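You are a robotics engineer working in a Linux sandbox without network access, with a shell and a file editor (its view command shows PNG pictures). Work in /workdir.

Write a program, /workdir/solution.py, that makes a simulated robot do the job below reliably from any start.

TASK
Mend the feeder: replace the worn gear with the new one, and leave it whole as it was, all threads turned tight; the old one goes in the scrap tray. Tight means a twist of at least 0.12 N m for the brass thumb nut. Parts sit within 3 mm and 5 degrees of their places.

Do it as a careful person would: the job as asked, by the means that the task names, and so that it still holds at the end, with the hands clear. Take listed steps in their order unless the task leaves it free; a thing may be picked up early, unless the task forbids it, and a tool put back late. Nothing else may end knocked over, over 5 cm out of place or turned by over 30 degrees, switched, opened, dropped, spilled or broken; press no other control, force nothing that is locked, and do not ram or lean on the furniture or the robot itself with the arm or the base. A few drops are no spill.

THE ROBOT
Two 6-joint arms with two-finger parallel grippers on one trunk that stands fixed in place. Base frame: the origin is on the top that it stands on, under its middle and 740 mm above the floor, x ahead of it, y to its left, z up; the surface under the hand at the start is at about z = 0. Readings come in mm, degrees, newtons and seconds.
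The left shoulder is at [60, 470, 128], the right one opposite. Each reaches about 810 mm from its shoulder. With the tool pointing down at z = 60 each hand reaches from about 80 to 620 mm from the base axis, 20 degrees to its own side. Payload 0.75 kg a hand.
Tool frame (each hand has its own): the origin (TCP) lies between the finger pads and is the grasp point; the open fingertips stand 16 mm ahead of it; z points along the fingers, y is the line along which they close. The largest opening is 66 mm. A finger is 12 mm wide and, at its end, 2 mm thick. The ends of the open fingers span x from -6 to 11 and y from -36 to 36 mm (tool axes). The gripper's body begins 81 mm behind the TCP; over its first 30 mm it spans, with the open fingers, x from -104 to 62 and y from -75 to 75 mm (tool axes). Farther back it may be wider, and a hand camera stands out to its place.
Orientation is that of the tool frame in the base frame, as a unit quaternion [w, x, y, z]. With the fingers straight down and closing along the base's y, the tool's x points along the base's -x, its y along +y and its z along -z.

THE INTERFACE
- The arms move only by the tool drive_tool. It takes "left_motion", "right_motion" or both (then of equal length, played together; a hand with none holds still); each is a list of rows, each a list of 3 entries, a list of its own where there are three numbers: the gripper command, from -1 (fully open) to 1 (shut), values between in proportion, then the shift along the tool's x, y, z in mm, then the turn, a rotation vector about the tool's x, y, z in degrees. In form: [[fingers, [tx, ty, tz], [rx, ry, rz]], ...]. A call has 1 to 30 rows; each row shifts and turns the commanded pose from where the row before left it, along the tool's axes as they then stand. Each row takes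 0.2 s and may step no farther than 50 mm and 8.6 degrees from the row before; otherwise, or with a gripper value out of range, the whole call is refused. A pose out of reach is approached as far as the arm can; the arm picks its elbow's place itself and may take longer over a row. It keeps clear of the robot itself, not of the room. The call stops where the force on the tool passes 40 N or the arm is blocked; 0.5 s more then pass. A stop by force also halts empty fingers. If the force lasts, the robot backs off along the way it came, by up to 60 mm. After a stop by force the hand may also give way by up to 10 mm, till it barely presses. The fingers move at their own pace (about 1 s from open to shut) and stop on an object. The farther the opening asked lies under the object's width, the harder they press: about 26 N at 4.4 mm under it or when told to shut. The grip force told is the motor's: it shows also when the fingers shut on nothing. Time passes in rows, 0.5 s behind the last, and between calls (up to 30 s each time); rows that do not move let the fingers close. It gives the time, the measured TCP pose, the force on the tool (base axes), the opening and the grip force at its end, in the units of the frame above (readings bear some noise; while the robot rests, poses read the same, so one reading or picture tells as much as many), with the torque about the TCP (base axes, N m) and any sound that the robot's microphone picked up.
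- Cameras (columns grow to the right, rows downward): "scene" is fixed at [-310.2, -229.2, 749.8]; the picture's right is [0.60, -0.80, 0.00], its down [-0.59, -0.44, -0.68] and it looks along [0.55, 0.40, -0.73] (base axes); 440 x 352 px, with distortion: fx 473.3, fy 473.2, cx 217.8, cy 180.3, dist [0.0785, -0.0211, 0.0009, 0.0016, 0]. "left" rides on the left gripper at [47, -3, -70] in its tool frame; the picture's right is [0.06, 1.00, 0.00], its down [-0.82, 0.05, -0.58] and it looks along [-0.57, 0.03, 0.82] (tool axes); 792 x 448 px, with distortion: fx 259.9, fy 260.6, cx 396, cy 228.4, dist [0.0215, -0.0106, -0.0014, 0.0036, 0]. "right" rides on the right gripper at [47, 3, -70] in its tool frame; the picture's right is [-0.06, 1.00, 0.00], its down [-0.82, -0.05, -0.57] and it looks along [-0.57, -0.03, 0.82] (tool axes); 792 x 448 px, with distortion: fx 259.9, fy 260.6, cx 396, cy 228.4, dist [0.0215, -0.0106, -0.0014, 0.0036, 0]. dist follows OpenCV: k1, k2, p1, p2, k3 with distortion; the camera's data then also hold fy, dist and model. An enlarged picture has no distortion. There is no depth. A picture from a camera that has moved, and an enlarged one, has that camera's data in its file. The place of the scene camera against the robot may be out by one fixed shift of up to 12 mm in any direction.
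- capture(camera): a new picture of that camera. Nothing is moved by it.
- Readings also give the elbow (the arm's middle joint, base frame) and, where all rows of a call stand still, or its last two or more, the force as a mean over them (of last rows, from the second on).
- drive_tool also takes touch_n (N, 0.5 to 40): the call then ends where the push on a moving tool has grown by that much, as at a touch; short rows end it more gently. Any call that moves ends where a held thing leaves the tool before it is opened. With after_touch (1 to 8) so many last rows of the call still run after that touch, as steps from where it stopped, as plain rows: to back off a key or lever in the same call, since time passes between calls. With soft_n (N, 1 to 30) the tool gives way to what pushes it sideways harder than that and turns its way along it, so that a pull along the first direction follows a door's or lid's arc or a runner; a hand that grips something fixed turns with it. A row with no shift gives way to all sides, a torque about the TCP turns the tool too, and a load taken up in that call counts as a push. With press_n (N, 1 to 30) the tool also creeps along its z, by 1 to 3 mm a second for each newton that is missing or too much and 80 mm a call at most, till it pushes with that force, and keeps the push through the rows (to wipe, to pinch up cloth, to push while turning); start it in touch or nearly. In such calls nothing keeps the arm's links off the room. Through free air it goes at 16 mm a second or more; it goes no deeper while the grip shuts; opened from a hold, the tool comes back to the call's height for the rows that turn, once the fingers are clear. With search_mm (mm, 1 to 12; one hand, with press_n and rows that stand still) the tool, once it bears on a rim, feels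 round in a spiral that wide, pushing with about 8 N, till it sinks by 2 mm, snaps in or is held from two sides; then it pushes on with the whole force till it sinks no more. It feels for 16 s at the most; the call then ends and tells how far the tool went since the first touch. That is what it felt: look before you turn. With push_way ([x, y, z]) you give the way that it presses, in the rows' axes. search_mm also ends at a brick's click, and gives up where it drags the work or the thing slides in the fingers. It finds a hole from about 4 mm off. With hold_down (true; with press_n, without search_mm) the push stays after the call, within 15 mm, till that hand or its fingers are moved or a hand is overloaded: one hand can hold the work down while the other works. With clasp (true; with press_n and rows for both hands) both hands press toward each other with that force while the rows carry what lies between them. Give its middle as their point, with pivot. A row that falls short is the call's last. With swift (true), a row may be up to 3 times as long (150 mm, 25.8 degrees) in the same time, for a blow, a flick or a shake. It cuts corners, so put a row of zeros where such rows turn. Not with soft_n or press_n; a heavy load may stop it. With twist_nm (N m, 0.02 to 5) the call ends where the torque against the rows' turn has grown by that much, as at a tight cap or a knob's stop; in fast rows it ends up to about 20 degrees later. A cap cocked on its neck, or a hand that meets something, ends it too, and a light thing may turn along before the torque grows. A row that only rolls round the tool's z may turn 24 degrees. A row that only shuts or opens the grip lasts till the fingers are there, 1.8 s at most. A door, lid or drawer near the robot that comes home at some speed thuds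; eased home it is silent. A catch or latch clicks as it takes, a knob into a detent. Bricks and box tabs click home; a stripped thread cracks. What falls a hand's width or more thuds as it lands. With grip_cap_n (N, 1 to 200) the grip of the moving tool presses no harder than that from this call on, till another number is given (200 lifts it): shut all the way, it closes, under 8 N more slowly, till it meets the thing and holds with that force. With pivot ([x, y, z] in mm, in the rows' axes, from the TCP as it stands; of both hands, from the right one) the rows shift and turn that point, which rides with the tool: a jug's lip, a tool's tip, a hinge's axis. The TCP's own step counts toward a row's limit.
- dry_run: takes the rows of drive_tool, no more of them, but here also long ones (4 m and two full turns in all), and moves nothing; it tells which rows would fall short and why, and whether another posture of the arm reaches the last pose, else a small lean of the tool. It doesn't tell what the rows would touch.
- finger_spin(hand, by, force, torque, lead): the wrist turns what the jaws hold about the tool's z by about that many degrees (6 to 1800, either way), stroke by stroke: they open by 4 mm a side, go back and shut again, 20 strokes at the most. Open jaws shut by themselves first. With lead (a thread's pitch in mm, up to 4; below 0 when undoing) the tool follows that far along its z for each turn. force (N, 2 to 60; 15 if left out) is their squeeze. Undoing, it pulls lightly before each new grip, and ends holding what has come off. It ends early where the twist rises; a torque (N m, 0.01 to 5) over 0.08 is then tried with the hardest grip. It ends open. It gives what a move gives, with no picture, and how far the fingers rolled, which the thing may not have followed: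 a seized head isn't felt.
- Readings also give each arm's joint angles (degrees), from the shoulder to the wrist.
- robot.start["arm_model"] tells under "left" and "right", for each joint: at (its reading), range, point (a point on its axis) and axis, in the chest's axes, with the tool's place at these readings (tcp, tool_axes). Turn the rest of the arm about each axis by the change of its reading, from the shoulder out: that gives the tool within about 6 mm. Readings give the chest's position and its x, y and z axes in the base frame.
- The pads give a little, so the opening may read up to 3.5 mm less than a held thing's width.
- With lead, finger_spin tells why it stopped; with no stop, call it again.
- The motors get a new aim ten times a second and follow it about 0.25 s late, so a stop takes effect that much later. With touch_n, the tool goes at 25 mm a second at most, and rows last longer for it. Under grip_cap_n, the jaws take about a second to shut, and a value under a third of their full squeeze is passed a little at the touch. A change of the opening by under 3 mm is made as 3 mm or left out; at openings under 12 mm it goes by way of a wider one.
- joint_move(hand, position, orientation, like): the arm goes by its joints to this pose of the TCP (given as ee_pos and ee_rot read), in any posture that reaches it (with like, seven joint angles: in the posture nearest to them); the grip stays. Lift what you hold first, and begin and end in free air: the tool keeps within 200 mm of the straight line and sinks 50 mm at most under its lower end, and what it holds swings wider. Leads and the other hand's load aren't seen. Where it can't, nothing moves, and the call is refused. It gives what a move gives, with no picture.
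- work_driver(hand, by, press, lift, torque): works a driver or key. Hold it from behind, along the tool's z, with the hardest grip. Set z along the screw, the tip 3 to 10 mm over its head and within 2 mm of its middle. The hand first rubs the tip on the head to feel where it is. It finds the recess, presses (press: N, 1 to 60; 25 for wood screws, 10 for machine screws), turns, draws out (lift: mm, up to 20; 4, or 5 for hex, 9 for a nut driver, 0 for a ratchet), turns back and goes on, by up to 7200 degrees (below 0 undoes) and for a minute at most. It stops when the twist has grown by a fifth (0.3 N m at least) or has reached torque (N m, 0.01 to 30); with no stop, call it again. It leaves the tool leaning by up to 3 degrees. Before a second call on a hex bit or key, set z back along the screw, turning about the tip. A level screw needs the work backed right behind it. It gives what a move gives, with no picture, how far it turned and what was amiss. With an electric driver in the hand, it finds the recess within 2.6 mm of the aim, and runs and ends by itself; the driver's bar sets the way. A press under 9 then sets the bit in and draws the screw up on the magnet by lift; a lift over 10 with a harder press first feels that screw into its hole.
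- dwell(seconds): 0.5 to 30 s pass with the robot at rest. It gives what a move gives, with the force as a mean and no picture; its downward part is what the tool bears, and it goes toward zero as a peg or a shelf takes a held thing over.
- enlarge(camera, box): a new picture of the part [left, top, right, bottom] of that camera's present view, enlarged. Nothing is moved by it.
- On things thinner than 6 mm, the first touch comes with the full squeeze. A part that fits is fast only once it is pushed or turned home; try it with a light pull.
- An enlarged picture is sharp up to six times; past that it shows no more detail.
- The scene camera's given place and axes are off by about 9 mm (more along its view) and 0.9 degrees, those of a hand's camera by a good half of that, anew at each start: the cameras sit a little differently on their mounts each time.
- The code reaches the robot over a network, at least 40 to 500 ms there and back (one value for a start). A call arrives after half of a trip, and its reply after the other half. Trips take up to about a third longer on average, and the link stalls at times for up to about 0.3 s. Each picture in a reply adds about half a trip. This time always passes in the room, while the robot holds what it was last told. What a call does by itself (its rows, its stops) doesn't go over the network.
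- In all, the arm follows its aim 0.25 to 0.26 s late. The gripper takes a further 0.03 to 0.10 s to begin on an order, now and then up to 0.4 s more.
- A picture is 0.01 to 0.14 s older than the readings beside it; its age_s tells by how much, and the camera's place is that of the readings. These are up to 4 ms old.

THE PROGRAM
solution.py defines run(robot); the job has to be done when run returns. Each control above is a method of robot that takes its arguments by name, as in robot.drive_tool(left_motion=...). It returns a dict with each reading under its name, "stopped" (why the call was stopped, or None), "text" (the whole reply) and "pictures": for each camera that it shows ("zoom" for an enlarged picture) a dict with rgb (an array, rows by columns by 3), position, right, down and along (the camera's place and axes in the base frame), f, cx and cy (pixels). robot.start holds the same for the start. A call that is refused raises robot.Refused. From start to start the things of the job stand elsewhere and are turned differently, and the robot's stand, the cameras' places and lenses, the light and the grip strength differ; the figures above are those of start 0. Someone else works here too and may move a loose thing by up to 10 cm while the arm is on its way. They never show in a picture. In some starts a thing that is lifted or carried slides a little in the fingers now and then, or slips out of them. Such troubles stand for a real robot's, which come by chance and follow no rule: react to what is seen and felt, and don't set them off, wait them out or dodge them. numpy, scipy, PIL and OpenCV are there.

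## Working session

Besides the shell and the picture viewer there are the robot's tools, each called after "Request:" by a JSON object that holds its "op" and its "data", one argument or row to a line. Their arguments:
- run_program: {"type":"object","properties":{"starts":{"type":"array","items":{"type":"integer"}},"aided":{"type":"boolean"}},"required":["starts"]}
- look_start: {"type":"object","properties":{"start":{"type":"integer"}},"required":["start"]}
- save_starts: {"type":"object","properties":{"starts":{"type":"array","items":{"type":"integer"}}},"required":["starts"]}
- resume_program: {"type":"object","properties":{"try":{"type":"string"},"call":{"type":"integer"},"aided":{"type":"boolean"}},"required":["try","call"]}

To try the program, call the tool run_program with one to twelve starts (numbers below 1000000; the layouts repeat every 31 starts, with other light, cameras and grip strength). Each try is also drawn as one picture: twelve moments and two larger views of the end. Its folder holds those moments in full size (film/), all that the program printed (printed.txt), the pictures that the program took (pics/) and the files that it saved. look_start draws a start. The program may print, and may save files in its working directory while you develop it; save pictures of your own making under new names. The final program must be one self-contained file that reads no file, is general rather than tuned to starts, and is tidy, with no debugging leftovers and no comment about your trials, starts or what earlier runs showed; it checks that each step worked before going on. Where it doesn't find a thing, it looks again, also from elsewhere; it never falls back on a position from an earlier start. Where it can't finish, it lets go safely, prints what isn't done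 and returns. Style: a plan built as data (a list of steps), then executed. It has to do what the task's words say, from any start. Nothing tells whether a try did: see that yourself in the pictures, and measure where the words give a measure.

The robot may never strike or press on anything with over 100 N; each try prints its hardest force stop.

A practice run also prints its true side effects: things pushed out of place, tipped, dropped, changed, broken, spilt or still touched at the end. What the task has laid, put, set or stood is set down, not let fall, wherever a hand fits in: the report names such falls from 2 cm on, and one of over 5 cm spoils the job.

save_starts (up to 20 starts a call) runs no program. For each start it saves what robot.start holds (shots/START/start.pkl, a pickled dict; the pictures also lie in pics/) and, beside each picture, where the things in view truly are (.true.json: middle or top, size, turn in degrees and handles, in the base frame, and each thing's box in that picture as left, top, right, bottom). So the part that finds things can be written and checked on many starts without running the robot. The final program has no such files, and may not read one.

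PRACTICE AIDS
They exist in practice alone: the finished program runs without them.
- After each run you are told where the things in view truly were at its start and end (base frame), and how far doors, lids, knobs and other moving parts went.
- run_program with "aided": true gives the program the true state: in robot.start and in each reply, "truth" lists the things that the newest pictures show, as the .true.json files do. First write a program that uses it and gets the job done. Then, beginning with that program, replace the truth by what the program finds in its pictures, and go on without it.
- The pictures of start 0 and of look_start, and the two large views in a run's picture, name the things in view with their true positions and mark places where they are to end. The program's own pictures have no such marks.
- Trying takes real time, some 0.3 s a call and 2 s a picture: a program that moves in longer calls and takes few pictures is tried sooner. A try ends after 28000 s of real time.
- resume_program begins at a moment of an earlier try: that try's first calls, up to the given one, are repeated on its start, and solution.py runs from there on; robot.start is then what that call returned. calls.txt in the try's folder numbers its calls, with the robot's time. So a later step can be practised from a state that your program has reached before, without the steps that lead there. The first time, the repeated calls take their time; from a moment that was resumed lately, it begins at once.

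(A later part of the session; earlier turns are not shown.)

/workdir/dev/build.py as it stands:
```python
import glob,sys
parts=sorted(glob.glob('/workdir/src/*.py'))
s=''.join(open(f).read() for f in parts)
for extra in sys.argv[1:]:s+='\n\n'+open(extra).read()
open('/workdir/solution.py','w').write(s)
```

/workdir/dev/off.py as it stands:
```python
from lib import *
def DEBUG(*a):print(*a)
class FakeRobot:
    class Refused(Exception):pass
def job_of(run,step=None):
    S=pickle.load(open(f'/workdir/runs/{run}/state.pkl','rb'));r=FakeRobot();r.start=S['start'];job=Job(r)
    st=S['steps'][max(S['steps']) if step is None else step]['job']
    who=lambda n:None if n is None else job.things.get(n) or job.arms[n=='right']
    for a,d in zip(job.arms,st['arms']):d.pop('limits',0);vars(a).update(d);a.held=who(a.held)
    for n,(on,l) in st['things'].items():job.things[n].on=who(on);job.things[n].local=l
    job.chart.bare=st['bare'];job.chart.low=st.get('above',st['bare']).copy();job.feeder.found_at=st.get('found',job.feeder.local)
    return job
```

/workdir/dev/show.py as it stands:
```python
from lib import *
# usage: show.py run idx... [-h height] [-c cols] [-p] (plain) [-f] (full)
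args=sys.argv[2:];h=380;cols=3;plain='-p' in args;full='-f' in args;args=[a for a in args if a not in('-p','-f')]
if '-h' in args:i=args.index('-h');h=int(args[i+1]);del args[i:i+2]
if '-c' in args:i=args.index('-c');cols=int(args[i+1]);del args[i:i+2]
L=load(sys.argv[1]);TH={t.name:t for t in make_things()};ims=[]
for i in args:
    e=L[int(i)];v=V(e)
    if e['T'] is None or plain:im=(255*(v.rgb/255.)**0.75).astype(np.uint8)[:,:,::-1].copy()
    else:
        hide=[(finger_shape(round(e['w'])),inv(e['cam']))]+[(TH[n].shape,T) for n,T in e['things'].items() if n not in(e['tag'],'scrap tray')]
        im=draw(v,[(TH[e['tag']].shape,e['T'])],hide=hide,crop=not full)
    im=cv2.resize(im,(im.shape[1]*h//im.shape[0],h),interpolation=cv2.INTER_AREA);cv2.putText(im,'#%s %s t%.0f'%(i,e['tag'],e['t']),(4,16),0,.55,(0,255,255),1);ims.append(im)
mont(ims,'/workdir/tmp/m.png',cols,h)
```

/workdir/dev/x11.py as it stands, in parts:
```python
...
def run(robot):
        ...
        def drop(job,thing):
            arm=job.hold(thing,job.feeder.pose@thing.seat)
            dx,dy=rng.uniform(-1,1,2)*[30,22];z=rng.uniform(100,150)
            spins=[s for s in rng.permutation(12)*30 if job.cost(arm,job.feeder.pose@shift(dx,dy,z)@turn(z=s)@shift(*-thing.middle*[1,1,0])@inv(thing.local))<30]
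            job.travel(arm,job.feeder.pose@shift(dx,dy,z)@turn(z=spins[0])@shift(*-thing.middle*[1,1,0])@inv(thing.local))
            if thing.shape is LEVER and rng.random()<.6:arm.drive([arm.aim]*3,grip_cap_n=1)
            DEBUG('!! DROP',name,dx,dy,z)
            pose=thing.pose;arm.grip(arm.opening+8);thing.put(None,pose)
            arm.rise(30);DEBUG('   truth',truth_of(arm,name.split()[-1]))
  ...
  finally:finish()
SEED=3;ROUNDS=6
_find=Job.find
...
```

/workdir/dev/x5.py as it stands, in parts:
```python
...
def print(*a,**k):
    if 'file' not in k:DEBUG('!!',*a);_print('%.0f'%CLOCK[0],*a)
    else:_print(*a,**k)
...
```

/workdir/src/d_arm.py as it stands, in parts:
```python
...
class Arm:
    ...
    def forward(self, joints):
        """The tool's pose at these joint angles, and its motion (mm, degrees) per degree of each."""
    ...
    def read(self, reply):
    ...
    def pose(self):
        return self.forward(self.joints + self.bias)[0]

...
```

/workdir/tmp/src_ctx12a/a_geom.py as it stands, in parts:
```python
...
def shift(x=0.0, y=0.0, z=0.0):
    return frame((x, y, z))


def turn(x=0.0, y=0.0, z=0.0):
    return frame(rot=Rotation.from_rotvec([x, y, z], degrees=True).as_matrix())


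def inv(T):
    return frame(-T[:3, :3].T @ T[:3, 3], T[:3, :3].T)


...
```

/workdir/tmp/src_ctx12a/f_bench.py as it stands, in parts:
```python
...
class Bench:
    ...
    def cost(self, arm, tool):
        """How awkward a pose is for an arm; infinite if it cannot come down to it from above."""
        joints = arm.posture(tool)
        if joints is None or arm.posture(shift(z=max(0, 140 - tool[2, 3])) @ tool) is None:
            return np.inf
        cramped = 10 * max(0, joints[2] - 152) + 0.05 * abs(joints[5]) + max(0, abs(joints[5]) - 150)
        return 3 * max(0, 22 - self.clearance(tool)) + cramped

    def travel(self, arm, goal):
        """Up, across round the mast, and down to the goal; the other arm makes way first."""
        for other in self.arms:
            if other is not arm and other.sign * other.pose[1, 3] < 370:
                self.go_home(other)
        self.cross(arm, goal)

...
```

```bash
cd /workdir; grep -v "TEXT\|lower" runs/056_start80/debug.txt | tail -70 | cut -c1-220
```

```text
396   overview #3
398   overview #4
401   overview #5
407   overview #6
410   overview #7
413   overview #8
413   sighting lever 0.75 [276.22 -26.62   4.49] -37.91 0.55
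418   identify lever [  0.96   0.96   0.63   0.63   0.41   0.41 196.78 196.78  35.2   35.2  -30.25 -30.25] [290.73 -20.07  10.08] 64.81 #9
426   cross [557  65 557  65 555  63 553  65 394 114 391 117 390 115 381 113] 8 ['#10', '#11']
434   lever 10 0.96 [ 1.21  0.82  1.37  0.14 -0.72 -0.12] at [290.48 -19.09  11.81] #12
434    found [266.32 -37.06   9.5 ] lean 65.54 from feeder [ -7.43 155.86   9.5 ]
437 == step 7 set_aside ('lever',) call 44
437   grip cost 106.89 slant 18.89 rest 57 to 0.00 room 10.91
442   lever 25 0.92 [-0.43  1.96 -1.53  0.13  0.62 -0.37] at [292.57 -17.99  10.92] #13
447     settle 3  [ 0.06  0.95  4.01  0.9  -0.15  0.41]
447   lever 6 0.92 [ 0.09  0.24  0.55  0.06  0.6  -0.01] at [292.29 -17.57  11.26] #14
451   take lever [-0.51  0.54  0.8  -0.2  -0.02  0.21] 3.00
452   opening 21.50
455   place lever 15.92 (array([ 216., -228.]), np.float64(-149.99999999999997))
460   room 24.00 #15
467   down lever [ 214.33 -226.43    4.51] 0.32
475   identify lever [  0.95   0.95   0.69   0.69   0.36   0.36 131.7  131.7   52.69  52.69 -57.67 -57.67] [ 240.01 -223.17    1.67] 3.50 #16
487   cross [547   1 540   2 538   4 538   4 538   3 220 179   9 112  -4  63] 8 ['#17', '#18']
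494   lever 10 0.98 [ 0.87  0.59 -0.3  -0.29 -0.17 -0.05] at [ 240.51 -220.74    1.27] #19
494   grip cost 8.36 slant 0.00 rest 0 to False room 16.71
498   lever 25 0.95 [-0.42  0.15  0.45 -0.27 -0.09  0.05] at [ 240.44 -220.29    1.72] #20
500   lever 6 0.99 [-0.4   0.57 -0.02 -0.19 -0.27 -0.07] at [ 240.75 -219.67    1.69] #21
504     settle 4  [ 1.38  1.13  0.58 -0.23  0.2   0.01]
511   take lever [-0.19  0.79  1.03  0.58 -0.41  0.4 ] -1.90
512   opening 21.80
522   overview #22
525   overview #23
528   overview #24
535   overview #25
538   overview #26
540   overview #27
540   sighting lever 0.72 [ 234.92 -226.27   11.69] -62.66 4.52
546   identify lever [  0.97   0.97   0.75   0.75   0.56   0.56 200.55 200.55  56.29  56.29  16.29  16.29] [ 242.36 -232.9    10.67] 65.18 #28
559   cross [527  64 513  65 469  65 465  65 465  65 369 117  93  46  32 103] 8 ['#29', '#30']
566   lever 10 0.94 [-0.93  0.7   1.02  0.06 -1.04  0.01] at [ 242.43 -231.76   10.7 ] #31
566   grip cost 107.71 slant 17.81 rest 57 to 0.00 room 9.40
573   lever 25 0.96 [-0.12  2.05 -0.84 -0.41  0.14 -0.18] at [ 244.58 -231.34   10.35] #32
576   lever 6 0.92 [ 0.15  0.61  1.03  0.15 -0.03 -0.02] at [ 244.67 -230.3    10.96] #33
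582   take lever [-0.37 -0.78 -0.68  0.68  0.12  0.21] 0.50
583   opening 11.10
586   place lever 18.64 (array([ 108., -192.]), np.float64(89.99999999999999))
592   room 4.00 #34
608   down lever [ 109.29 -190.87    5.34] 0.69
621   identify lever [  1.     1.     0.47   0.47   0.45   0.45 111.26 111.26  -8.92  -8.92 -16.4  -16.4 ] [  91.02 -167.73    7.19] 84.85 #35
634   cross [469  90 454  86 401  85 401  85 388  90 341  96 232  99 231 145] 8 ['#36', '#37']
640   lever 10 0.99 [-0.93 -0.37 -2.7  -0.24  0.   -0.02] at [ 113.13 -221.25    7.74] #38
640   grip cost 116.10 slant 32.00 rest 90 to 4.00 room 20.11
647   lever 25 0.97 [-1.51 -2.   -0.99  0.49  1.42 -0.14] at [ 114.02 -219.19    9.24] #39
650   lever 6 0.92 [-0.53 -0.73  0.32 -0.08  0.22  0.11] at [ 113.66 -218.48    9.76] #40
656   take lever [-0.05  0.44  0.33  0.42  0.47  0.16] 0.90
657   opening 12.60
660   place lever 26.52 (array([300., -60.]), np.float64(180.0))
660     route 40.08 5 [291.   -75.09  98.48]
667   room 20.00 #41
667     route 37.86 5 [291.   -75.09  68.48]
674   down lever [299.06 -59.05   2.27] 4.06
687   identify lever [  1.     1.     0.69   0.69   0.39   0.39 149.7  149.7   56.67  56.67 -47.66 -47.66] [271.88 -59.91   1.15] 0.80 #42
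703   cross [561   2 561   1 561   1 561   1 561   0  84  71  61 116 -18  54] 8 ['#43', '#44']
711   lever 10 0.99 [-0.14  1.    2.05  0.29  0.3   0.17] at [272.3  -58.71   1.66] #45
711   grip cost 111.83 slant 0.00 rest 0 to False room 20.12
722   lever 25 0.98 [ 0.88  0.2  -0.8   0.08  0.06 -0.06] at [272.14 -57.83   0.85] #46
725   lever 6 0.93 [ 0.29 -0.26  1.11  0.05  0.15 -0.03] at [272.42 -57.55   1.96] #47
730   take lever [ 0.2   0.88  0.41  0.43 -0.23 -0.09] 1.30
731   opening 11.10
733   in hand lever 0.88 [ 0.35  0.05 -0.04 -0.06 -0.22 -0.52] #48
```

View /workdir/runs/056_start80/film.png

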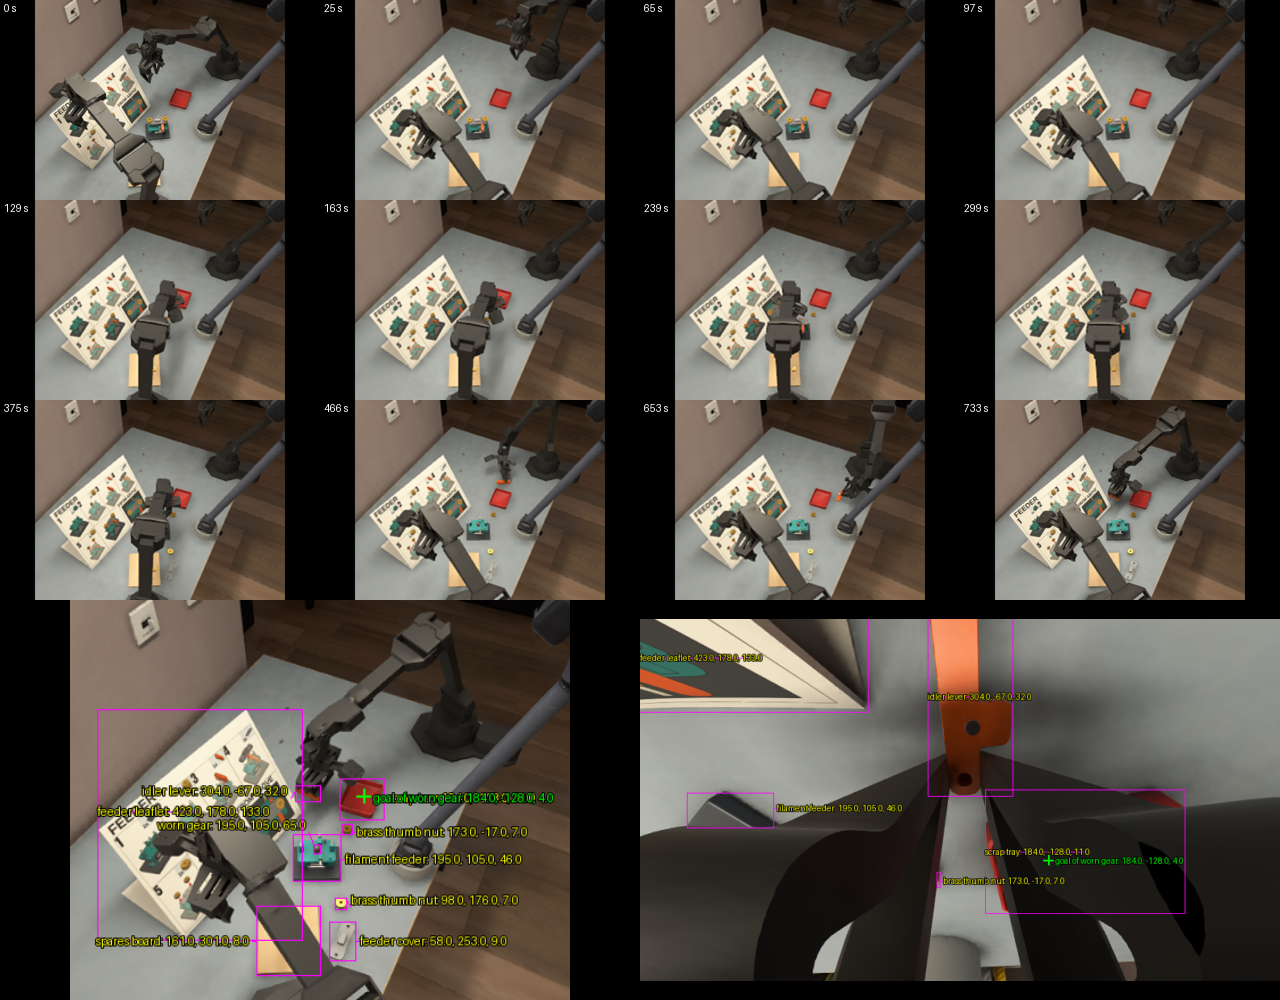

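```bash
cd /workdir; awk -F't' '{split($2,a," "); if (a[1]>=494 && a[1]<=516) print}' runs/056_start80/trace.txt | cut -c1-210; cd dev; python3 show.py 056_start80 19 20 21 28 31 -f -c 3
```

```text
75 t494.0 r n22 g-0.12 [-46.3, -51.0, 34.8, 0.2, 1.9, -120.4] p[226.6, -225.8, 108.9] q[57.3, -6.3, 120.8, -2.6, 66.7, -3.0] F[-1.0, 0.5, 3.6] T[-0.17, -0.01, 0.03] w37.4/0 
77 t495.3 r n1 g0.18 [0.0, 0.0, 0.0, 0.0, 0.0, 0.0] p[226.7, -225.9, 107.6] q[57.4, -6.2, 121.0, -2.7, 66.4, -2.8] F[0.0, 0.5, 3.7] T[-0.15, 0.21, -0.04] w27.4/0 
78 t498.4 r n12 g0.18 [-9.6, -16.2, 22.7, 0.1, 0.1, 31.1] p[245.6, -227.3, 86.2] q[54.1, -2.7, 121.5, -2.6, 62.0, 25.0] F[0.6, 0.4, 3.7] T[-0.15, 0.01, 0.05] w27.4/0 
80 t500.2 r n5 g0.18 [0.4, 1.8, 35.2, 0.0, 0.0, -0.8] p[245.1, -226.5, 50.7] q[54.3, 1.3, 124.7, -2.8, 55.0, 24.9] F[-0.4, -0.1, 4.3] T[-0.11, 0.18, -0.09] w27.4/0 
82 t501.5 r n2 g0.18 [-0.5, 0.7, 3.6, -0.6, -0.8, 0.2] p[245.0, -224.5, 47.1] q[54.3, 1.4, 125.4, -2.5, 53.1, 24.8] F[0.2, 1.4, 3.6] T[-0.2, 0.08, 0.06] w27.4/0 
83 t502.5 r n2 g0.18 [0.2, -2.0, 0.0, 0.3, 0.2, 0.3] p[246.7, -226.7, 46.2] q[53.8, 1.4, 125.6, -2.5, 53.0, 24.6] F[-0.3, 0.1, 2.4] T[0.13, -0.09, 0.01] w27.4/0 
84 t503.5 r n2 g0.18 [0.6, 1.1, -0.1, 0.1, -0.0, -0.1] p[246.6, -226.9, 46.1] q[53.8, 1.5, 125.6, -2.5, 53.1, 24.8] F[0.6, -0.6, 2.8] T[0.03, -0.04, -0.01] w27.4/0 
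85 t504.4 r n2 g0.18 [0.3, 1.2, -0.1, 0.1, -0.1, -0.3] p[244.3, -227.1, 45.0] q[54.2, 1.5, 125.9, -2.8, 53.0, 25.0] F[0.8, 0.1, 1.3] T[0.23, -0.04, -0.01] w27.4/0 
86 t506.0 r n5 g0.18 [1.7, 0.3, 20.8, 0.3, 1.2, -0.3] p[241.3, -226.1, 26.7] q[54.9, 4.3, 126.7, -3.0, 50.5, 25.3] F[0.4, 0.1, 4.1] T[-0.15, 0.15, -0.06] w27.4/0 
87 t507.0 r n2 g0.18 [-5.4, -1.4, -3.0, -0.4, -0.4, 0.6] p[245.4, -228.1, 27.2] q[54.0, 4.4, 126.4, -2.9, 50.7, 24.7] F[-4.8, -4.7, 0.9] T[0.12, -0.17, 0.07] w27.4/0 
88 t508.0 r n2 g0.18 [-1.0, 1.7, -1.4, -0.2, -0.1, 0.3] p[245.9, -227.0, 27.9] q[54.0, 4.5, 126.0, -2.8, 50.9, 25.3] F[-0.4, -1.7, 0.8] T[-0.18, 0.12, 0.02] w27.4/0 
89 t509.0 r n2 g0.18 [-0.3, 1.2, -0.0, -0.2, -0.2, -0.4] p[246.2, -224.6, 27.9] q[54.0, 4.5, 126.0, -2.5, 50.4, 24.5] F[-2.1, -2.4, 2.0] T[-0.18, 0.07, 0.06] w27.4/0 
90 t510.0 r n2 g0.18 [1.0, -1.0, -0.0, 0.4, 0.3, 0.0] p[246.3, -225.1, 27.9] q[54.0, 4.5, 126.0, -2.6, 50.6, 24.6] F[-1.5, -3.5, 1.1] T[0.21, -0.06, -0.05] w27.4/0 
91 t511.0 r n2 g0.18 [3.0, -1.1, -0.7, 0.0, -0.1, 0.2] p[245.7, -226.6, 27.6] q[54.0, 4.5, 126.1, -2.7, 50.7, 25.2] F[3.0, 4.4, -1.9] T[0.22, -0.11, -0.05] w27.4/0 
92 t512.0 r n1 g1.00 [0.0, 0.0, 0.0, 0.0, 0.0, 0.0] p[245.2, -226.9, 27.5] q[54.0, 4.5, 126.1, -2.6, 50.9, 25.1] F[2.7, 2.7, 0.2] T[0.11, -0.22, 0.09] w21.8/33 
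93 t512.8 l n1 g-1.00 [0.0, 0.0, 0.0, 0.0, 0.0, 0.0] p[194.9, 408.8, 301.7] q[27.5, -37.2, 108.1, -2.4, 109.5, 27.3] F[-0.7, -0.5, 0.7] T[0.01, 0.03, 0.05] w65.9/0 
94 t513.8 r n1 g0.10 [0.0, 0.0, 0.0, 0.0, 0.0, 0.0] p[244.7, -227.7, 27.0] q[54.0, 4.5, 126.3, -2.6, 50.9, 25.1] F[3.1, 5.2, -0.9] T[-0.16, 0.12, -0.02] w30.0/0 
```

View /workdir/tmp/m.png

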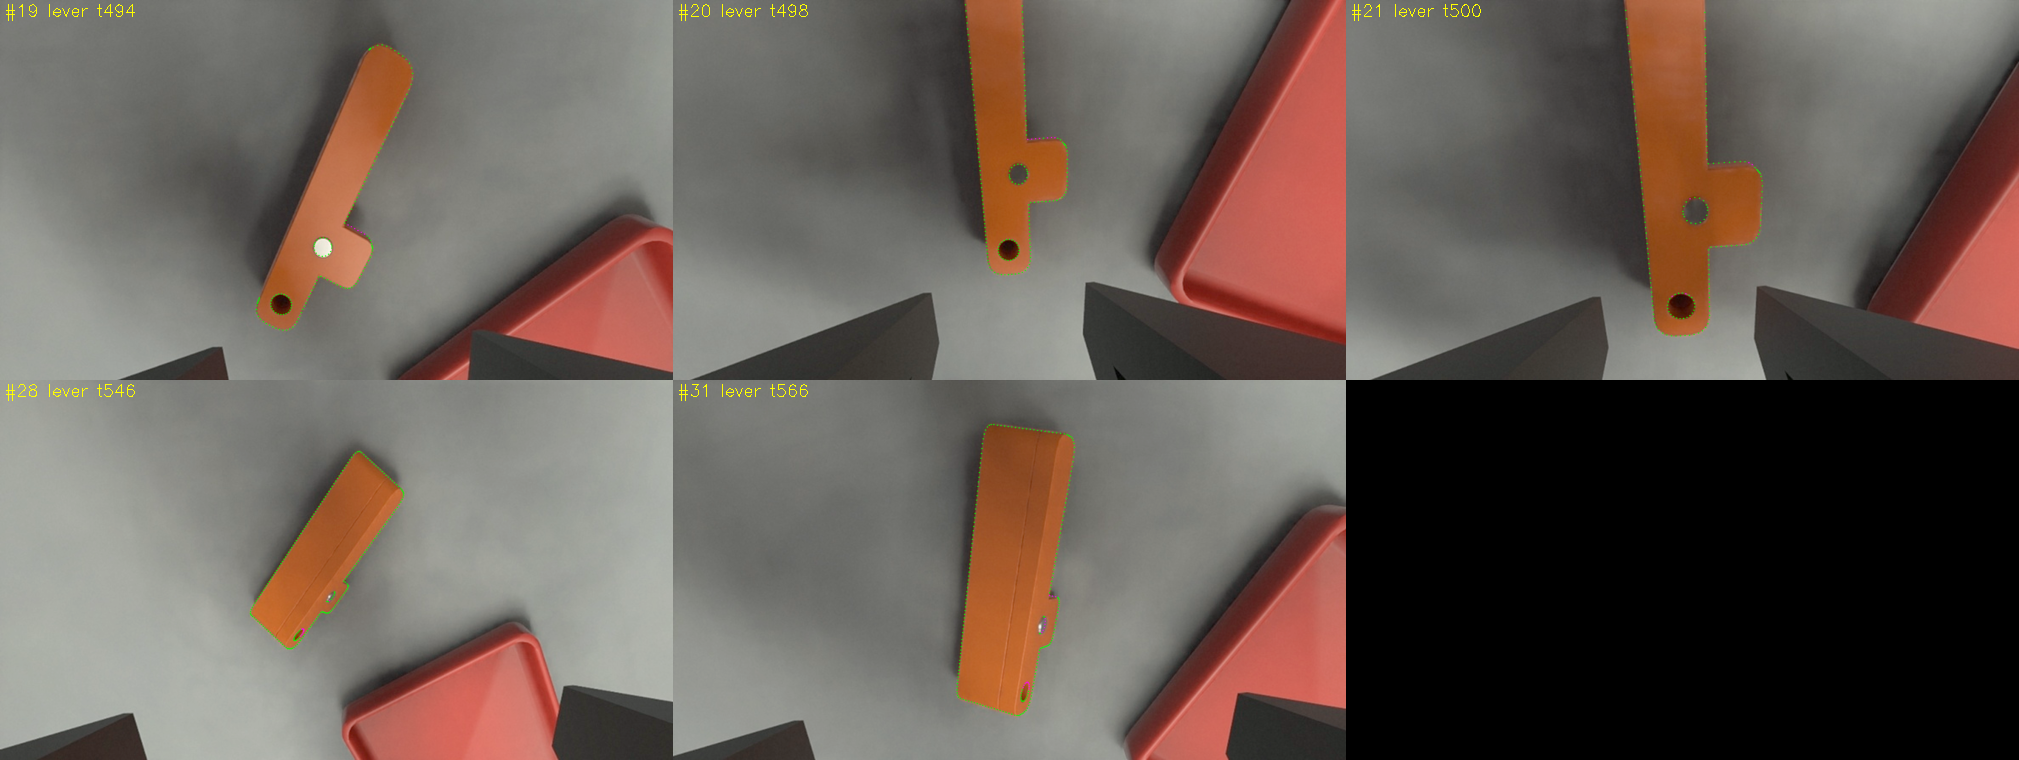

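```bash
cd /workdir/dev; cat > t29.py <<'E'
from off import *
import re
job=job_of('056_start80');arm=job.arms[1];print(arm.friction,arm.bias)
prev=None
for l in open('/workdir/runs/056_start80/trace.txt'):
    p=l.split()
    if p[2]!='r':continue
    n=int(p[0]);st=np.array(eval(re.search(r'g-?[\d.]+ (\[.*?\])',l).group(1)));q=np.array(eval(re.search(r'q(\[.*?\])',l).group(1)))
    if 78<=n<=92:
        T,J=arm.forward(prev);d=np.linalg.solve(J,np.r_[T[:3,:3]@st[:3],T[:3,:3]@st[3:]])
        print(n,'cmd',d.round(2),'got',(q-prev).round(1))
    prev=q
E
python3 t29.py
```

```text
[0.08 0.54 0.24 0.2  0.05 0.19] [ 0.   -0.24 -0.31  2.73 -0.03 -0.01]
78 cmd [-3.13  3.75  0.55 -0.25 -4.34 28.26] got [-3.3  3.5  0.5  0.1 -4.4 27.8]
80 cmd [ 0.07  3.38  3.73 -0.17 -7.09 -0.36] got [ 0.2  4.   3.2 -0.2 -7.  -0.1]
82 cmd [-0.1  -0.02  0.87  0.22 -1.82  0.01] got [ 0.   0.1  0.7  0.3 -1.9 -0.1]
83 cmd [-0.2   0.01 -0.02 -0.23  0.31  0.24] got [-0.5  0.   0.2  0.  -0.1 -0.2]
84 cmd [ 0.29 -0.   -0.01 -0.11  0.06  0.26] got [0.  0.1 0.  0.  0.1 0.2]
85 cmd [ 0.31 -0.   -0.01 -0.16 -0.03  0.11] got [ 0.4  0.   0.3 -0.3 -0.1  0.2]
86 cmd [-0.11  3.05  1.1   0.14 -2.93 -0.33] got [ 0.7  2.8  0.8 -0.2 -2.5  0.3]
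87 cmd [-0.75 -0.01 -0.77  0.25  0.22 -0.34] got [-0.9  0.1 -0.3  0.1  0.2 -0.6]
88 cmd [ 0.13 -0.02 -0.31  0.2   0.16  0.29] got [ 0.   0.1 -0.4  0.1  0.2  0.6]
89 cmd [ 0.11 -0.02  0.04  0.13 -0.28 -0.36] got [ 0.   0.   0.   0.3 -0.5 -0.8]
90 cmd [ 0.06  0.03 -0.04 -0.31  0.45  0.26] got [ 0.   0.   0.  -0.1  0.2  0.1]
91 cmd [ 0.06 -0.65  0.7  -0.05 -0.14  0.29] got [ 0.   0.   0.1 -0.1  0.1  0.6]
92 cmd [-0. -0. -0. -0. -0. -0.] got [ 0.   0.   0.   0.1  0.2 -0.1]
```

```bash
cd /workdir; python3 - <<'E'
s=open('dev/x11.py').read()
s=s.replace("            job.travel(arm,job.feeder.pose@shift(dx,dy,z)@turn(z=spins[0])","            spins=spins or [min(range(0,360,30),key=lambda s:job.cost(arm,job.feeder.pose@shift(dx,dy,z)@turn(z=s)@shift(*-thing.middle*[1,1,0])@inv(thing.local)))]\n            job.travel(arm,job.feeder.pose@shift(dx,dy,z)@turn(z=spins[0])")
s=s.replace('SEED=3;ROUNDS=6','SEED=4;ROUNDS=6')
open('dev/x11.py','w').write(s)
E
python3 dev/build.py dev/xh.py dev/x11.py
```

```text
(no output)
```

Request:
{"op": "resume_program", "data": {
  "try": "044_start72",
  "call": 238,
  "aided": true
}}

```text
start 72: the program ran to its end; ended at 1401 s after 586 calls; force stops 0; side effects: none; picture: runs/057_start72/film.png
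truly, at the start (base frame, mm): filament feeder middle [217.0, 39.0, 46.0], turned -107.0 degrees; new gear middle [153.0, 242.0, 16.0], turned 98.0 degrees; idler lever middle [204.0, 27.0, 68.0], turned -107.0 degrees; feeder cover middle [217.0, 39.0, 89.0], turned -107.0 degrees; brass thumb nut middle [227.0, 72.0, 93.0], turned -107.0 degrees; brass thumb nut middle [206.0, 5.0, 93.0], turned -107.0 degrees; worn gear middle [217.0, 39.0, 65.0], turned -107.0 degrees; scrap tray top [123.0, -131.0, 4.0], turned -83.0 degrees; feeder leaflet middle [422.0, 171.0, 133.0], turned -82.0 degrees; scrap tray middle [123.0, -131.0, 11.0], turned -83.0 degrees; spares board middle [92.0, 232.0, 8.0], turned -78.0 degrees
truly, at the end (base frame, mm): filament feeder middle [215.0, 38.0, 46.0], turned -107.0 degrees; new gear middle [153.0, 242.0, 16.0], turned 98.0 degrees; idler lever middle [214.0, 286.0, 10.0], turned -147.0 degrees; feeder cover middle [234.0, 172.0, 9.0], turned -57.0 degrees; brass thumb nut middle [97.0, -30.0, 7.0], turned -47.0 degrees; brass thumb nut middle [100.0, 67.0, 7.0], turned -80.0 degrees; worn gear middle [215.0, 38.0, 65.0], turned -107.0 degrees; scrap tray top [123.0, -131.0, 4.0], turned -83.0 degrees; spares board middle [92.0, 232.0, 8.0], turned -78.0 degrees; feeder leaflet middle [422.0, 171.0, 133.0], turned -82.0 degrees; scrap tray middle [123.0, -131.0, 11.0], turned -83.0 degrees
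resume /workdir/runs/044_start72/state.pkl 7 0.0
Trouble: the lever was dropped.
round 0 ok cpu 8 s 50
Trouble: the lever was dropped.
round 1 ok cpu 22 s 165
Trouble: the lever was dropped.
round 2 ok cpu 20 s 63
Trouble: the lever was dropped.
round 3 ok cpu 19 s 93
Trouble: the lever was dropped.
round 4 ok cpu 9 s 56
Trouble: the lever was dropped.
round 5 ok cpu 19 s 93
```

Request:
{"op": "resume_program", "data": {
  "try": "044_start80",
  "call": 118,
  "aided": true
}}

```text
start 80: the program ran to its end; ended at 479 s after 137 calls; force stops 5, the hardest at 40 N; side effects: feeder cover is still touched; picture: runs/058_start80/film.png
truly, at the start (base frame, mm): filament feeder middle [200.0, 104.0, 46.0], turned -147.0 degrees; idler lever middle [183.0, 103.0, 68.0], turned -147.0 degrees; feeder cover middle [200.0, 104.0, 89.0], turned -147.0 degrees; brass thumb nut middle [229.0, 123.0, 93.0], turned -147.0 degrees; brass thumb nut middle [171.0, 84.0, 93.0], turned -147.0 degrees; scrap tray top [184.0, -128.0, 4.0], turned -84.0 degrees; scrap tray middle [184.0, -128.0, 11.0], turned -84.0 degrees; feeder leaflet middle [423.0, 178.0, 133.0], turned -98.0 degrees; spares board middle [161.0, 301.0, 8.0], turned -60.0 degrees
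truly, at the end (base frame, mm): filament feeder middle [132.0, -11.0, 66.0], turned -87.0 degrees; new gear middle [121.0, 287.0, 16.0], turned -143.0 degrees; idler lever middle [125.0, -28.0, 86.0], turned -88.0 degrees; feeder cover middle [133.0, -16.0, 109.0], turned -87.0 degrees; brass thumb nut middle [131.0, 18.0, 116.0], turned -89.0 degrees; brass thumb nut middle [185.0, 208.0, 12.0], turned -112.0 degrees; scrap tray top [186.0, -139.0, 4.0], turned -83.0 degrees; scrap tray middle [186.0, -139.0, 11.0], turned -83.0 degrees; spares board middle [161.0, 301.0, 8.0], turned -60.0 degrees; feeder leaflet middle [423.0, 178.0, 133.0], turned -98.0 degrees
resume /workdir/runs/044_start80/state.pkl 3 0.0
Trouble: the first nut was dropped.
round 0 ok cpu 43 s 113
Trouble: the first nut was dropped.
Trouble: the left arm met something on its way.
Trouble: the left arm met something on its way.
Trouble: the left arm met something on its way.
Trouble: the left arm met something on its way.
Trouble: the left arm met something on its way.
round 1 FAILED cpu 47 s 132
```

Request:
{"op": "resume_program", "data": {
  "try": "045_start90",
  "call": 264,
  "aided": true
}}

```text
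start 90: the program ran to its end; ended at 1902 s after 654 calls; force stops 0; side effects: feeder lever on the floor; picture: runs/059_start90/film.png
truly, at the start (base frame, mm): filament feeder middle [135.0, -25.0, 46.0], turned 126.0 degrees; idler lever middle [134.0, -8.0, 68.0], turned 126.0 degrees; feeder cover middle [135.0, -25.0, 89.0], turned 126.0 degrees; brass thumb nut middle [156.0, -54.0, 93.0], turned 126.0 degrees; brass thumb nut middle [115.0, 3.0, 93.0], turned 126.0 degrees; scrap tray top [16.0, 193.0, 4.0], turned 77.0 degrees; spares board middle [126.0, -229.0, 8.0], turned 74.0 degrees; scrap tray middle [16.0, 193.0, 11.0], turned 77.0 degrees
truly, at the end (base frame, mm): filament feeder middle [136.0, -27.0, 46.0], turned 122.0 degrees; new gear middle [102.0, -168.0, 16.0], turned -164.0 degrees; idler lever middle [353.0, -12.0, -733.0], turned 178.0 degrees; feeder cover middle [13.0, -204.0, 9.0], turned 91.0 degrees; brass thumb nut middle [48.0, -121.0, 7.0], turned -18.0 degrees; brass thumb nut middle [195.0, 89.0, 7.0], turned -67.0 degrees; worn gear middle [137.0, -26.0, 65.0], turned 122.0 degrees; scrap tray top [16.0, 193.0, 4.0], turned 77.0 degrees; spares board middle [126.0, -229.0, 8.0], turned 74.0 degrees; scrap tray middle [16.0, 193.0, 11.0], turned 77.0 degrees; feeder leaflet middle [-218.0, 125.0, 133.0], turned 94.0 degrees
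resume /workdir/runs/045_start90/state.pkl 7 0.0
Trouble: the lever was dropped.
round 0 ok cpu 33 s 126
Trouble: the lever was dropped.
round 1 ok cpu 18 s 64
Trouble: the lever was dropped.
Trouble: the lever slipped out of the fingers.
round 2 ok cpu 65 s 233
Trouble: the lever was dropped.
Trouble: there is no free place for the lever.
Trouble: there is no free place for the lever.
Trouble: the lever slipped out of the fingers.
round 3 ok cpu 72 s 311
Trouble: the lever was dropped.
in find
    try:return _find(self,thing,fresh)
               ~~~~~^^^^^^^^^^^^^^^^^^
  File "solution.py", line 1555, in find
    raise Trouble(f"the {thing.name} cannot be found")
<run_path>.Trouble: the lever cannot be found

During handling of the above exception, another exception occurred:

Traceback (most recent call last):
  File "solution.py", line 2229, in run
    bad=job.carry_out(again,name)
  File "solution.py", line 2088, in carry_out
    self.find(lost[-1])
    ~~~~~~~~~^^^^^^^^^^
  File "solution.py", line 2241, in find
    if 'cannot be found' in str(e):raise RuntimeError('not found')
                                   ^^^^^^^^^^^^^^^^^^^^^^^^^^^^^^^
RuntimeError: not found
```

```bash
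cd /workdir; grep -v "TEXT stops\|lower" runs/058_start80/debug.txt | tail -75 | cut -c1-240
```

```text
286   grip cost 50.44 slant 0.00 rest 0 to False room 9.82
292   first nut 25 0.91 [ 0.53 -0.42  0.24  0.17 -0.45  6.88] at [154.74 148.52   0.09] #12
297   first nut 6 0.92 [-0.26 -0.23  0.08 -0.07 -0.28 -8.25] at [154.69 148.86   0.17] #13
299   take first nut [-0.21  0.18 -0.86  0.18  0.11 -0.22] 4.00
300   opening 23.30
309   in hand first nut 0.75 [-0.12  0.02 -0.27  0.13  1.5   0.  ] #14
309   place first nut 5.69 (array([168., -24.]), np.float64(-90.00000000000001))
313   room 29.58 #15
313   in hand first nut 0.78 [-0.13  0.03  0.22 -0.19 -0.03  0.  ] #16
318   down first nut [169.86 -23.28  -0.45] 0.87
322   first nut 5 0.92 [-0.13 -0.27  0.71 -0.42  0.41  6.77] at [169.54 -23.37   0.29] #17
324 == step 3 set_aside ('first nut',) call 57
324   grip cost 0.64 slant 0.00 rest 0 to False room 13.97
327   first nut 25 0.92 [-0.04  0.03 -0.52 -0.12  0.21  6.67] at [169.57 -23.34  -0.23] #18
329   first nut 6 0.91 [-0.37  0.09  0.63 -0.24  0.13  6.6 ] at [169.66 -22.97   0.39] #19
335   take first nut [ 0.09  0.71 -0.19 -0.24 -0.12 -0.34] 0.40
336   opening 23.30
339   in hand first nut 0.81 [-0.42  0.05 -0.01 -0.22  0.92  0.  ] #20
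345 !! DROP first nut -19.98 -15.25 148.70
346     TEXT heard: thud
348    truth [([226.0, 122.0, 93.0], -152.0, 0), ([164.0, 156.0, 12.0], 68.0, 90)]
354   overview #21
357   overview #22
359   overview #23
366   overview #24
368   overview #25
371   overview #26
371   sighting first nut 0.57 [162.68 145.13  -2.13] -1.02 1.13
371   sighting first nut 0.57 [384.88 210.29   0.51] -0.06 0.20
382   identify first nut [   0.34    0.33    0.31    0.26    0.23    0.21  -56.11  -68.02  -77.35  -97.42 -117.7  -123.58] [373.02 210.15   4.93] 42.72 #27
382   sighting first nut 0.85 [155.8  148.04   8.29] 64.51 89.16
382   sighting first nut 0.71 [315.89  41.08  14.26] 178.73 90.21
382   sighting first nut 0.65 [389.01 207.17   5.05] -126.23 42.94
382   sighting first nut 0.65 [161.07  93.17  14.05] -76.67 90.24
382   sighting first nut 0.64 [348.02   5.5    4.36] -84.77 42.77
382   sighting first nut 0.64 [181.26 365.28  12.27] -156.92 89.11
382   sighting first nut 0.60 [134.3  -94.27  12.73] -84.09 90.06
382   sighting first nut 0.57 [375.09 175.64   3.61] 109.77 41.83
382   sighting first nut 0.57 [173.78  45.12  13.66] -154.65 90.42
382   sighting first nut 0.56 [137.01 107.11  14.08] -61.04 90.69
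408   identify first nut [   0.39    0.3     0.32    0.28    0.22    0.22  -39.81  -70.38  -70.63  -91.34 -115.4  -116.12] [315.5   20.03  17.67] 90.07 #28
412   identify first nut [   0.34    0.34    0.32    0.32    0.23    0.22  -57.93  -63.24  -78.86  -79.77 -110.93 -114.38] [373.33 211.23   4.37] 43.07 #29
416   identify first nut [   0.34    0.32    0.33    0.24    0.23    0.22  -39.33  -65.74  -66.72 -103.84 -115.76 -119.69] [359.32 -18.08   4.69] 43.10 #30
420   feeder 25 0.93 [ 1.13 -1.45 -0.11  0.01 -0.17 -0.25] at [192.9  100.63  -0.09] #31
420   at feeder #32
420   sighting first nut 0.93 [176.36 104.39  70.17] -153.67 95.38
420   sighting first nut 0.86 [226.15 116.54  85.29] 0.57 0.43
426   identify first nut [  0.47   0.28   0.31   0.18   0.26   0.08   1.7  -15.44 -16.23 -26.35 -54.44 -65.53] [150.62  98.12  70.61] 95.13 #33
430   identify first nut [  0.67   0.67   0.54   0.54   0.31   0.31  41.53  41.53  11.25  11.25 -16.28 -16.28] [225.96 116.02  83.39] 2.66 #34
430   first nut 3 0.68 [ 0.26 -0.04 -0.91  0.27  0.3  -0.12] at [225.76 116.18  82.49] #35
433   first nut 10 0.44 [ 0.04 -0.05 -2.17  0.34  0.29  4.12] at [225.76 116.23  80.32] #36
433   mark 1.08
433    found [225.73 116.33  87.32] lean 0.85 from feeder [-35.06  -0.45  87.32]
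433   grip cost 72.03 slant 0.00 rest 0 to False room 4.39
440   first nut 25 0.90 [ 2.2  -0.45  5.88  0.02 -0.46 -5.67] at [224.04 117.78  86.17] #37
442   first nut 6 0.89 [-0.16 -0.1  -0.16 -0.36 -0.1   8.96] at [224.23 117.78  86.01] #38
447   take first nut [ 0.04  0.03  0.02 -0.47 -0.2   0.17] -2.30
449   opening 23.30
452   in hand first nut 0.77 [-0.56  0.09  0.94 -1.13 12.46 -0.08] #39
452   place first nut 6.62 (array([132., -36.]), np.float64(-90.00000000000001))
457   room 0.00 #40
457   place first nut 7.51 (array([ 96., 168.]), np.float64(-90.00000000000001))
459     STOPPED stopped in row 7 (left hand): the force on the tool passed its limit at 40 N (the readings are from after the stop); the commanded pose is now the measured one [132.76  -1.31 105.93]
462    found [133.22  -7.15 111.16] lean 20.66 from feeder [100.35  73.51 111.13]
462   place first nut 7.51 (array([ 96., 168.]), np.float64(-90.00000000000001))
464     STOPPED stopped in row 5 (left hand): the force on the tool passed its limit at 40 N (the readings are from after the stop); the commanded pose is now the measured one [131.58 -11.46 117.58]
467    found [132.78 -14.22 130.05] lean 21.78 from feeder [103.69  79.77 130.03]
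467   place first nut 7.51 (array([ 96., 168.]), np.float64(-90.00000000000001))
469     STOPPED stopped in row 4 (left hand): the force on the tool passed its limit at 40 N (the readings are from after the stop); the commanded pose is now the measured one [132.34 -16.51 117.76]
472    found [133.   -19.68 130.95] lean 23.42 from feeder [105.75  84.82 130.92]
472   place first nut 7.51 (array([ 96., 168.]), np.float64(-90.00000000000001))
474     STOPPED stopped in row 4 (left hand): the force on the tool passed its limit at 40 N (the readings are from after the stop); the commanded pose is now the measured one [130.94 -21.87 107.93]
478    found [130.63 -22.58 111.58] lean 24.07 from feeder [109.11  86.48 111.55]
478   place first nut 7.51 (array([ 96., 168.]), np.float64(-90.00000000000001))
479     STOPPED stopped in row 5 (left hand): the force on the tool passed its limit at 40 N (the readings are from after the stop); the commanded pose is now the measured one [130.71 -26.46 123.18]
```

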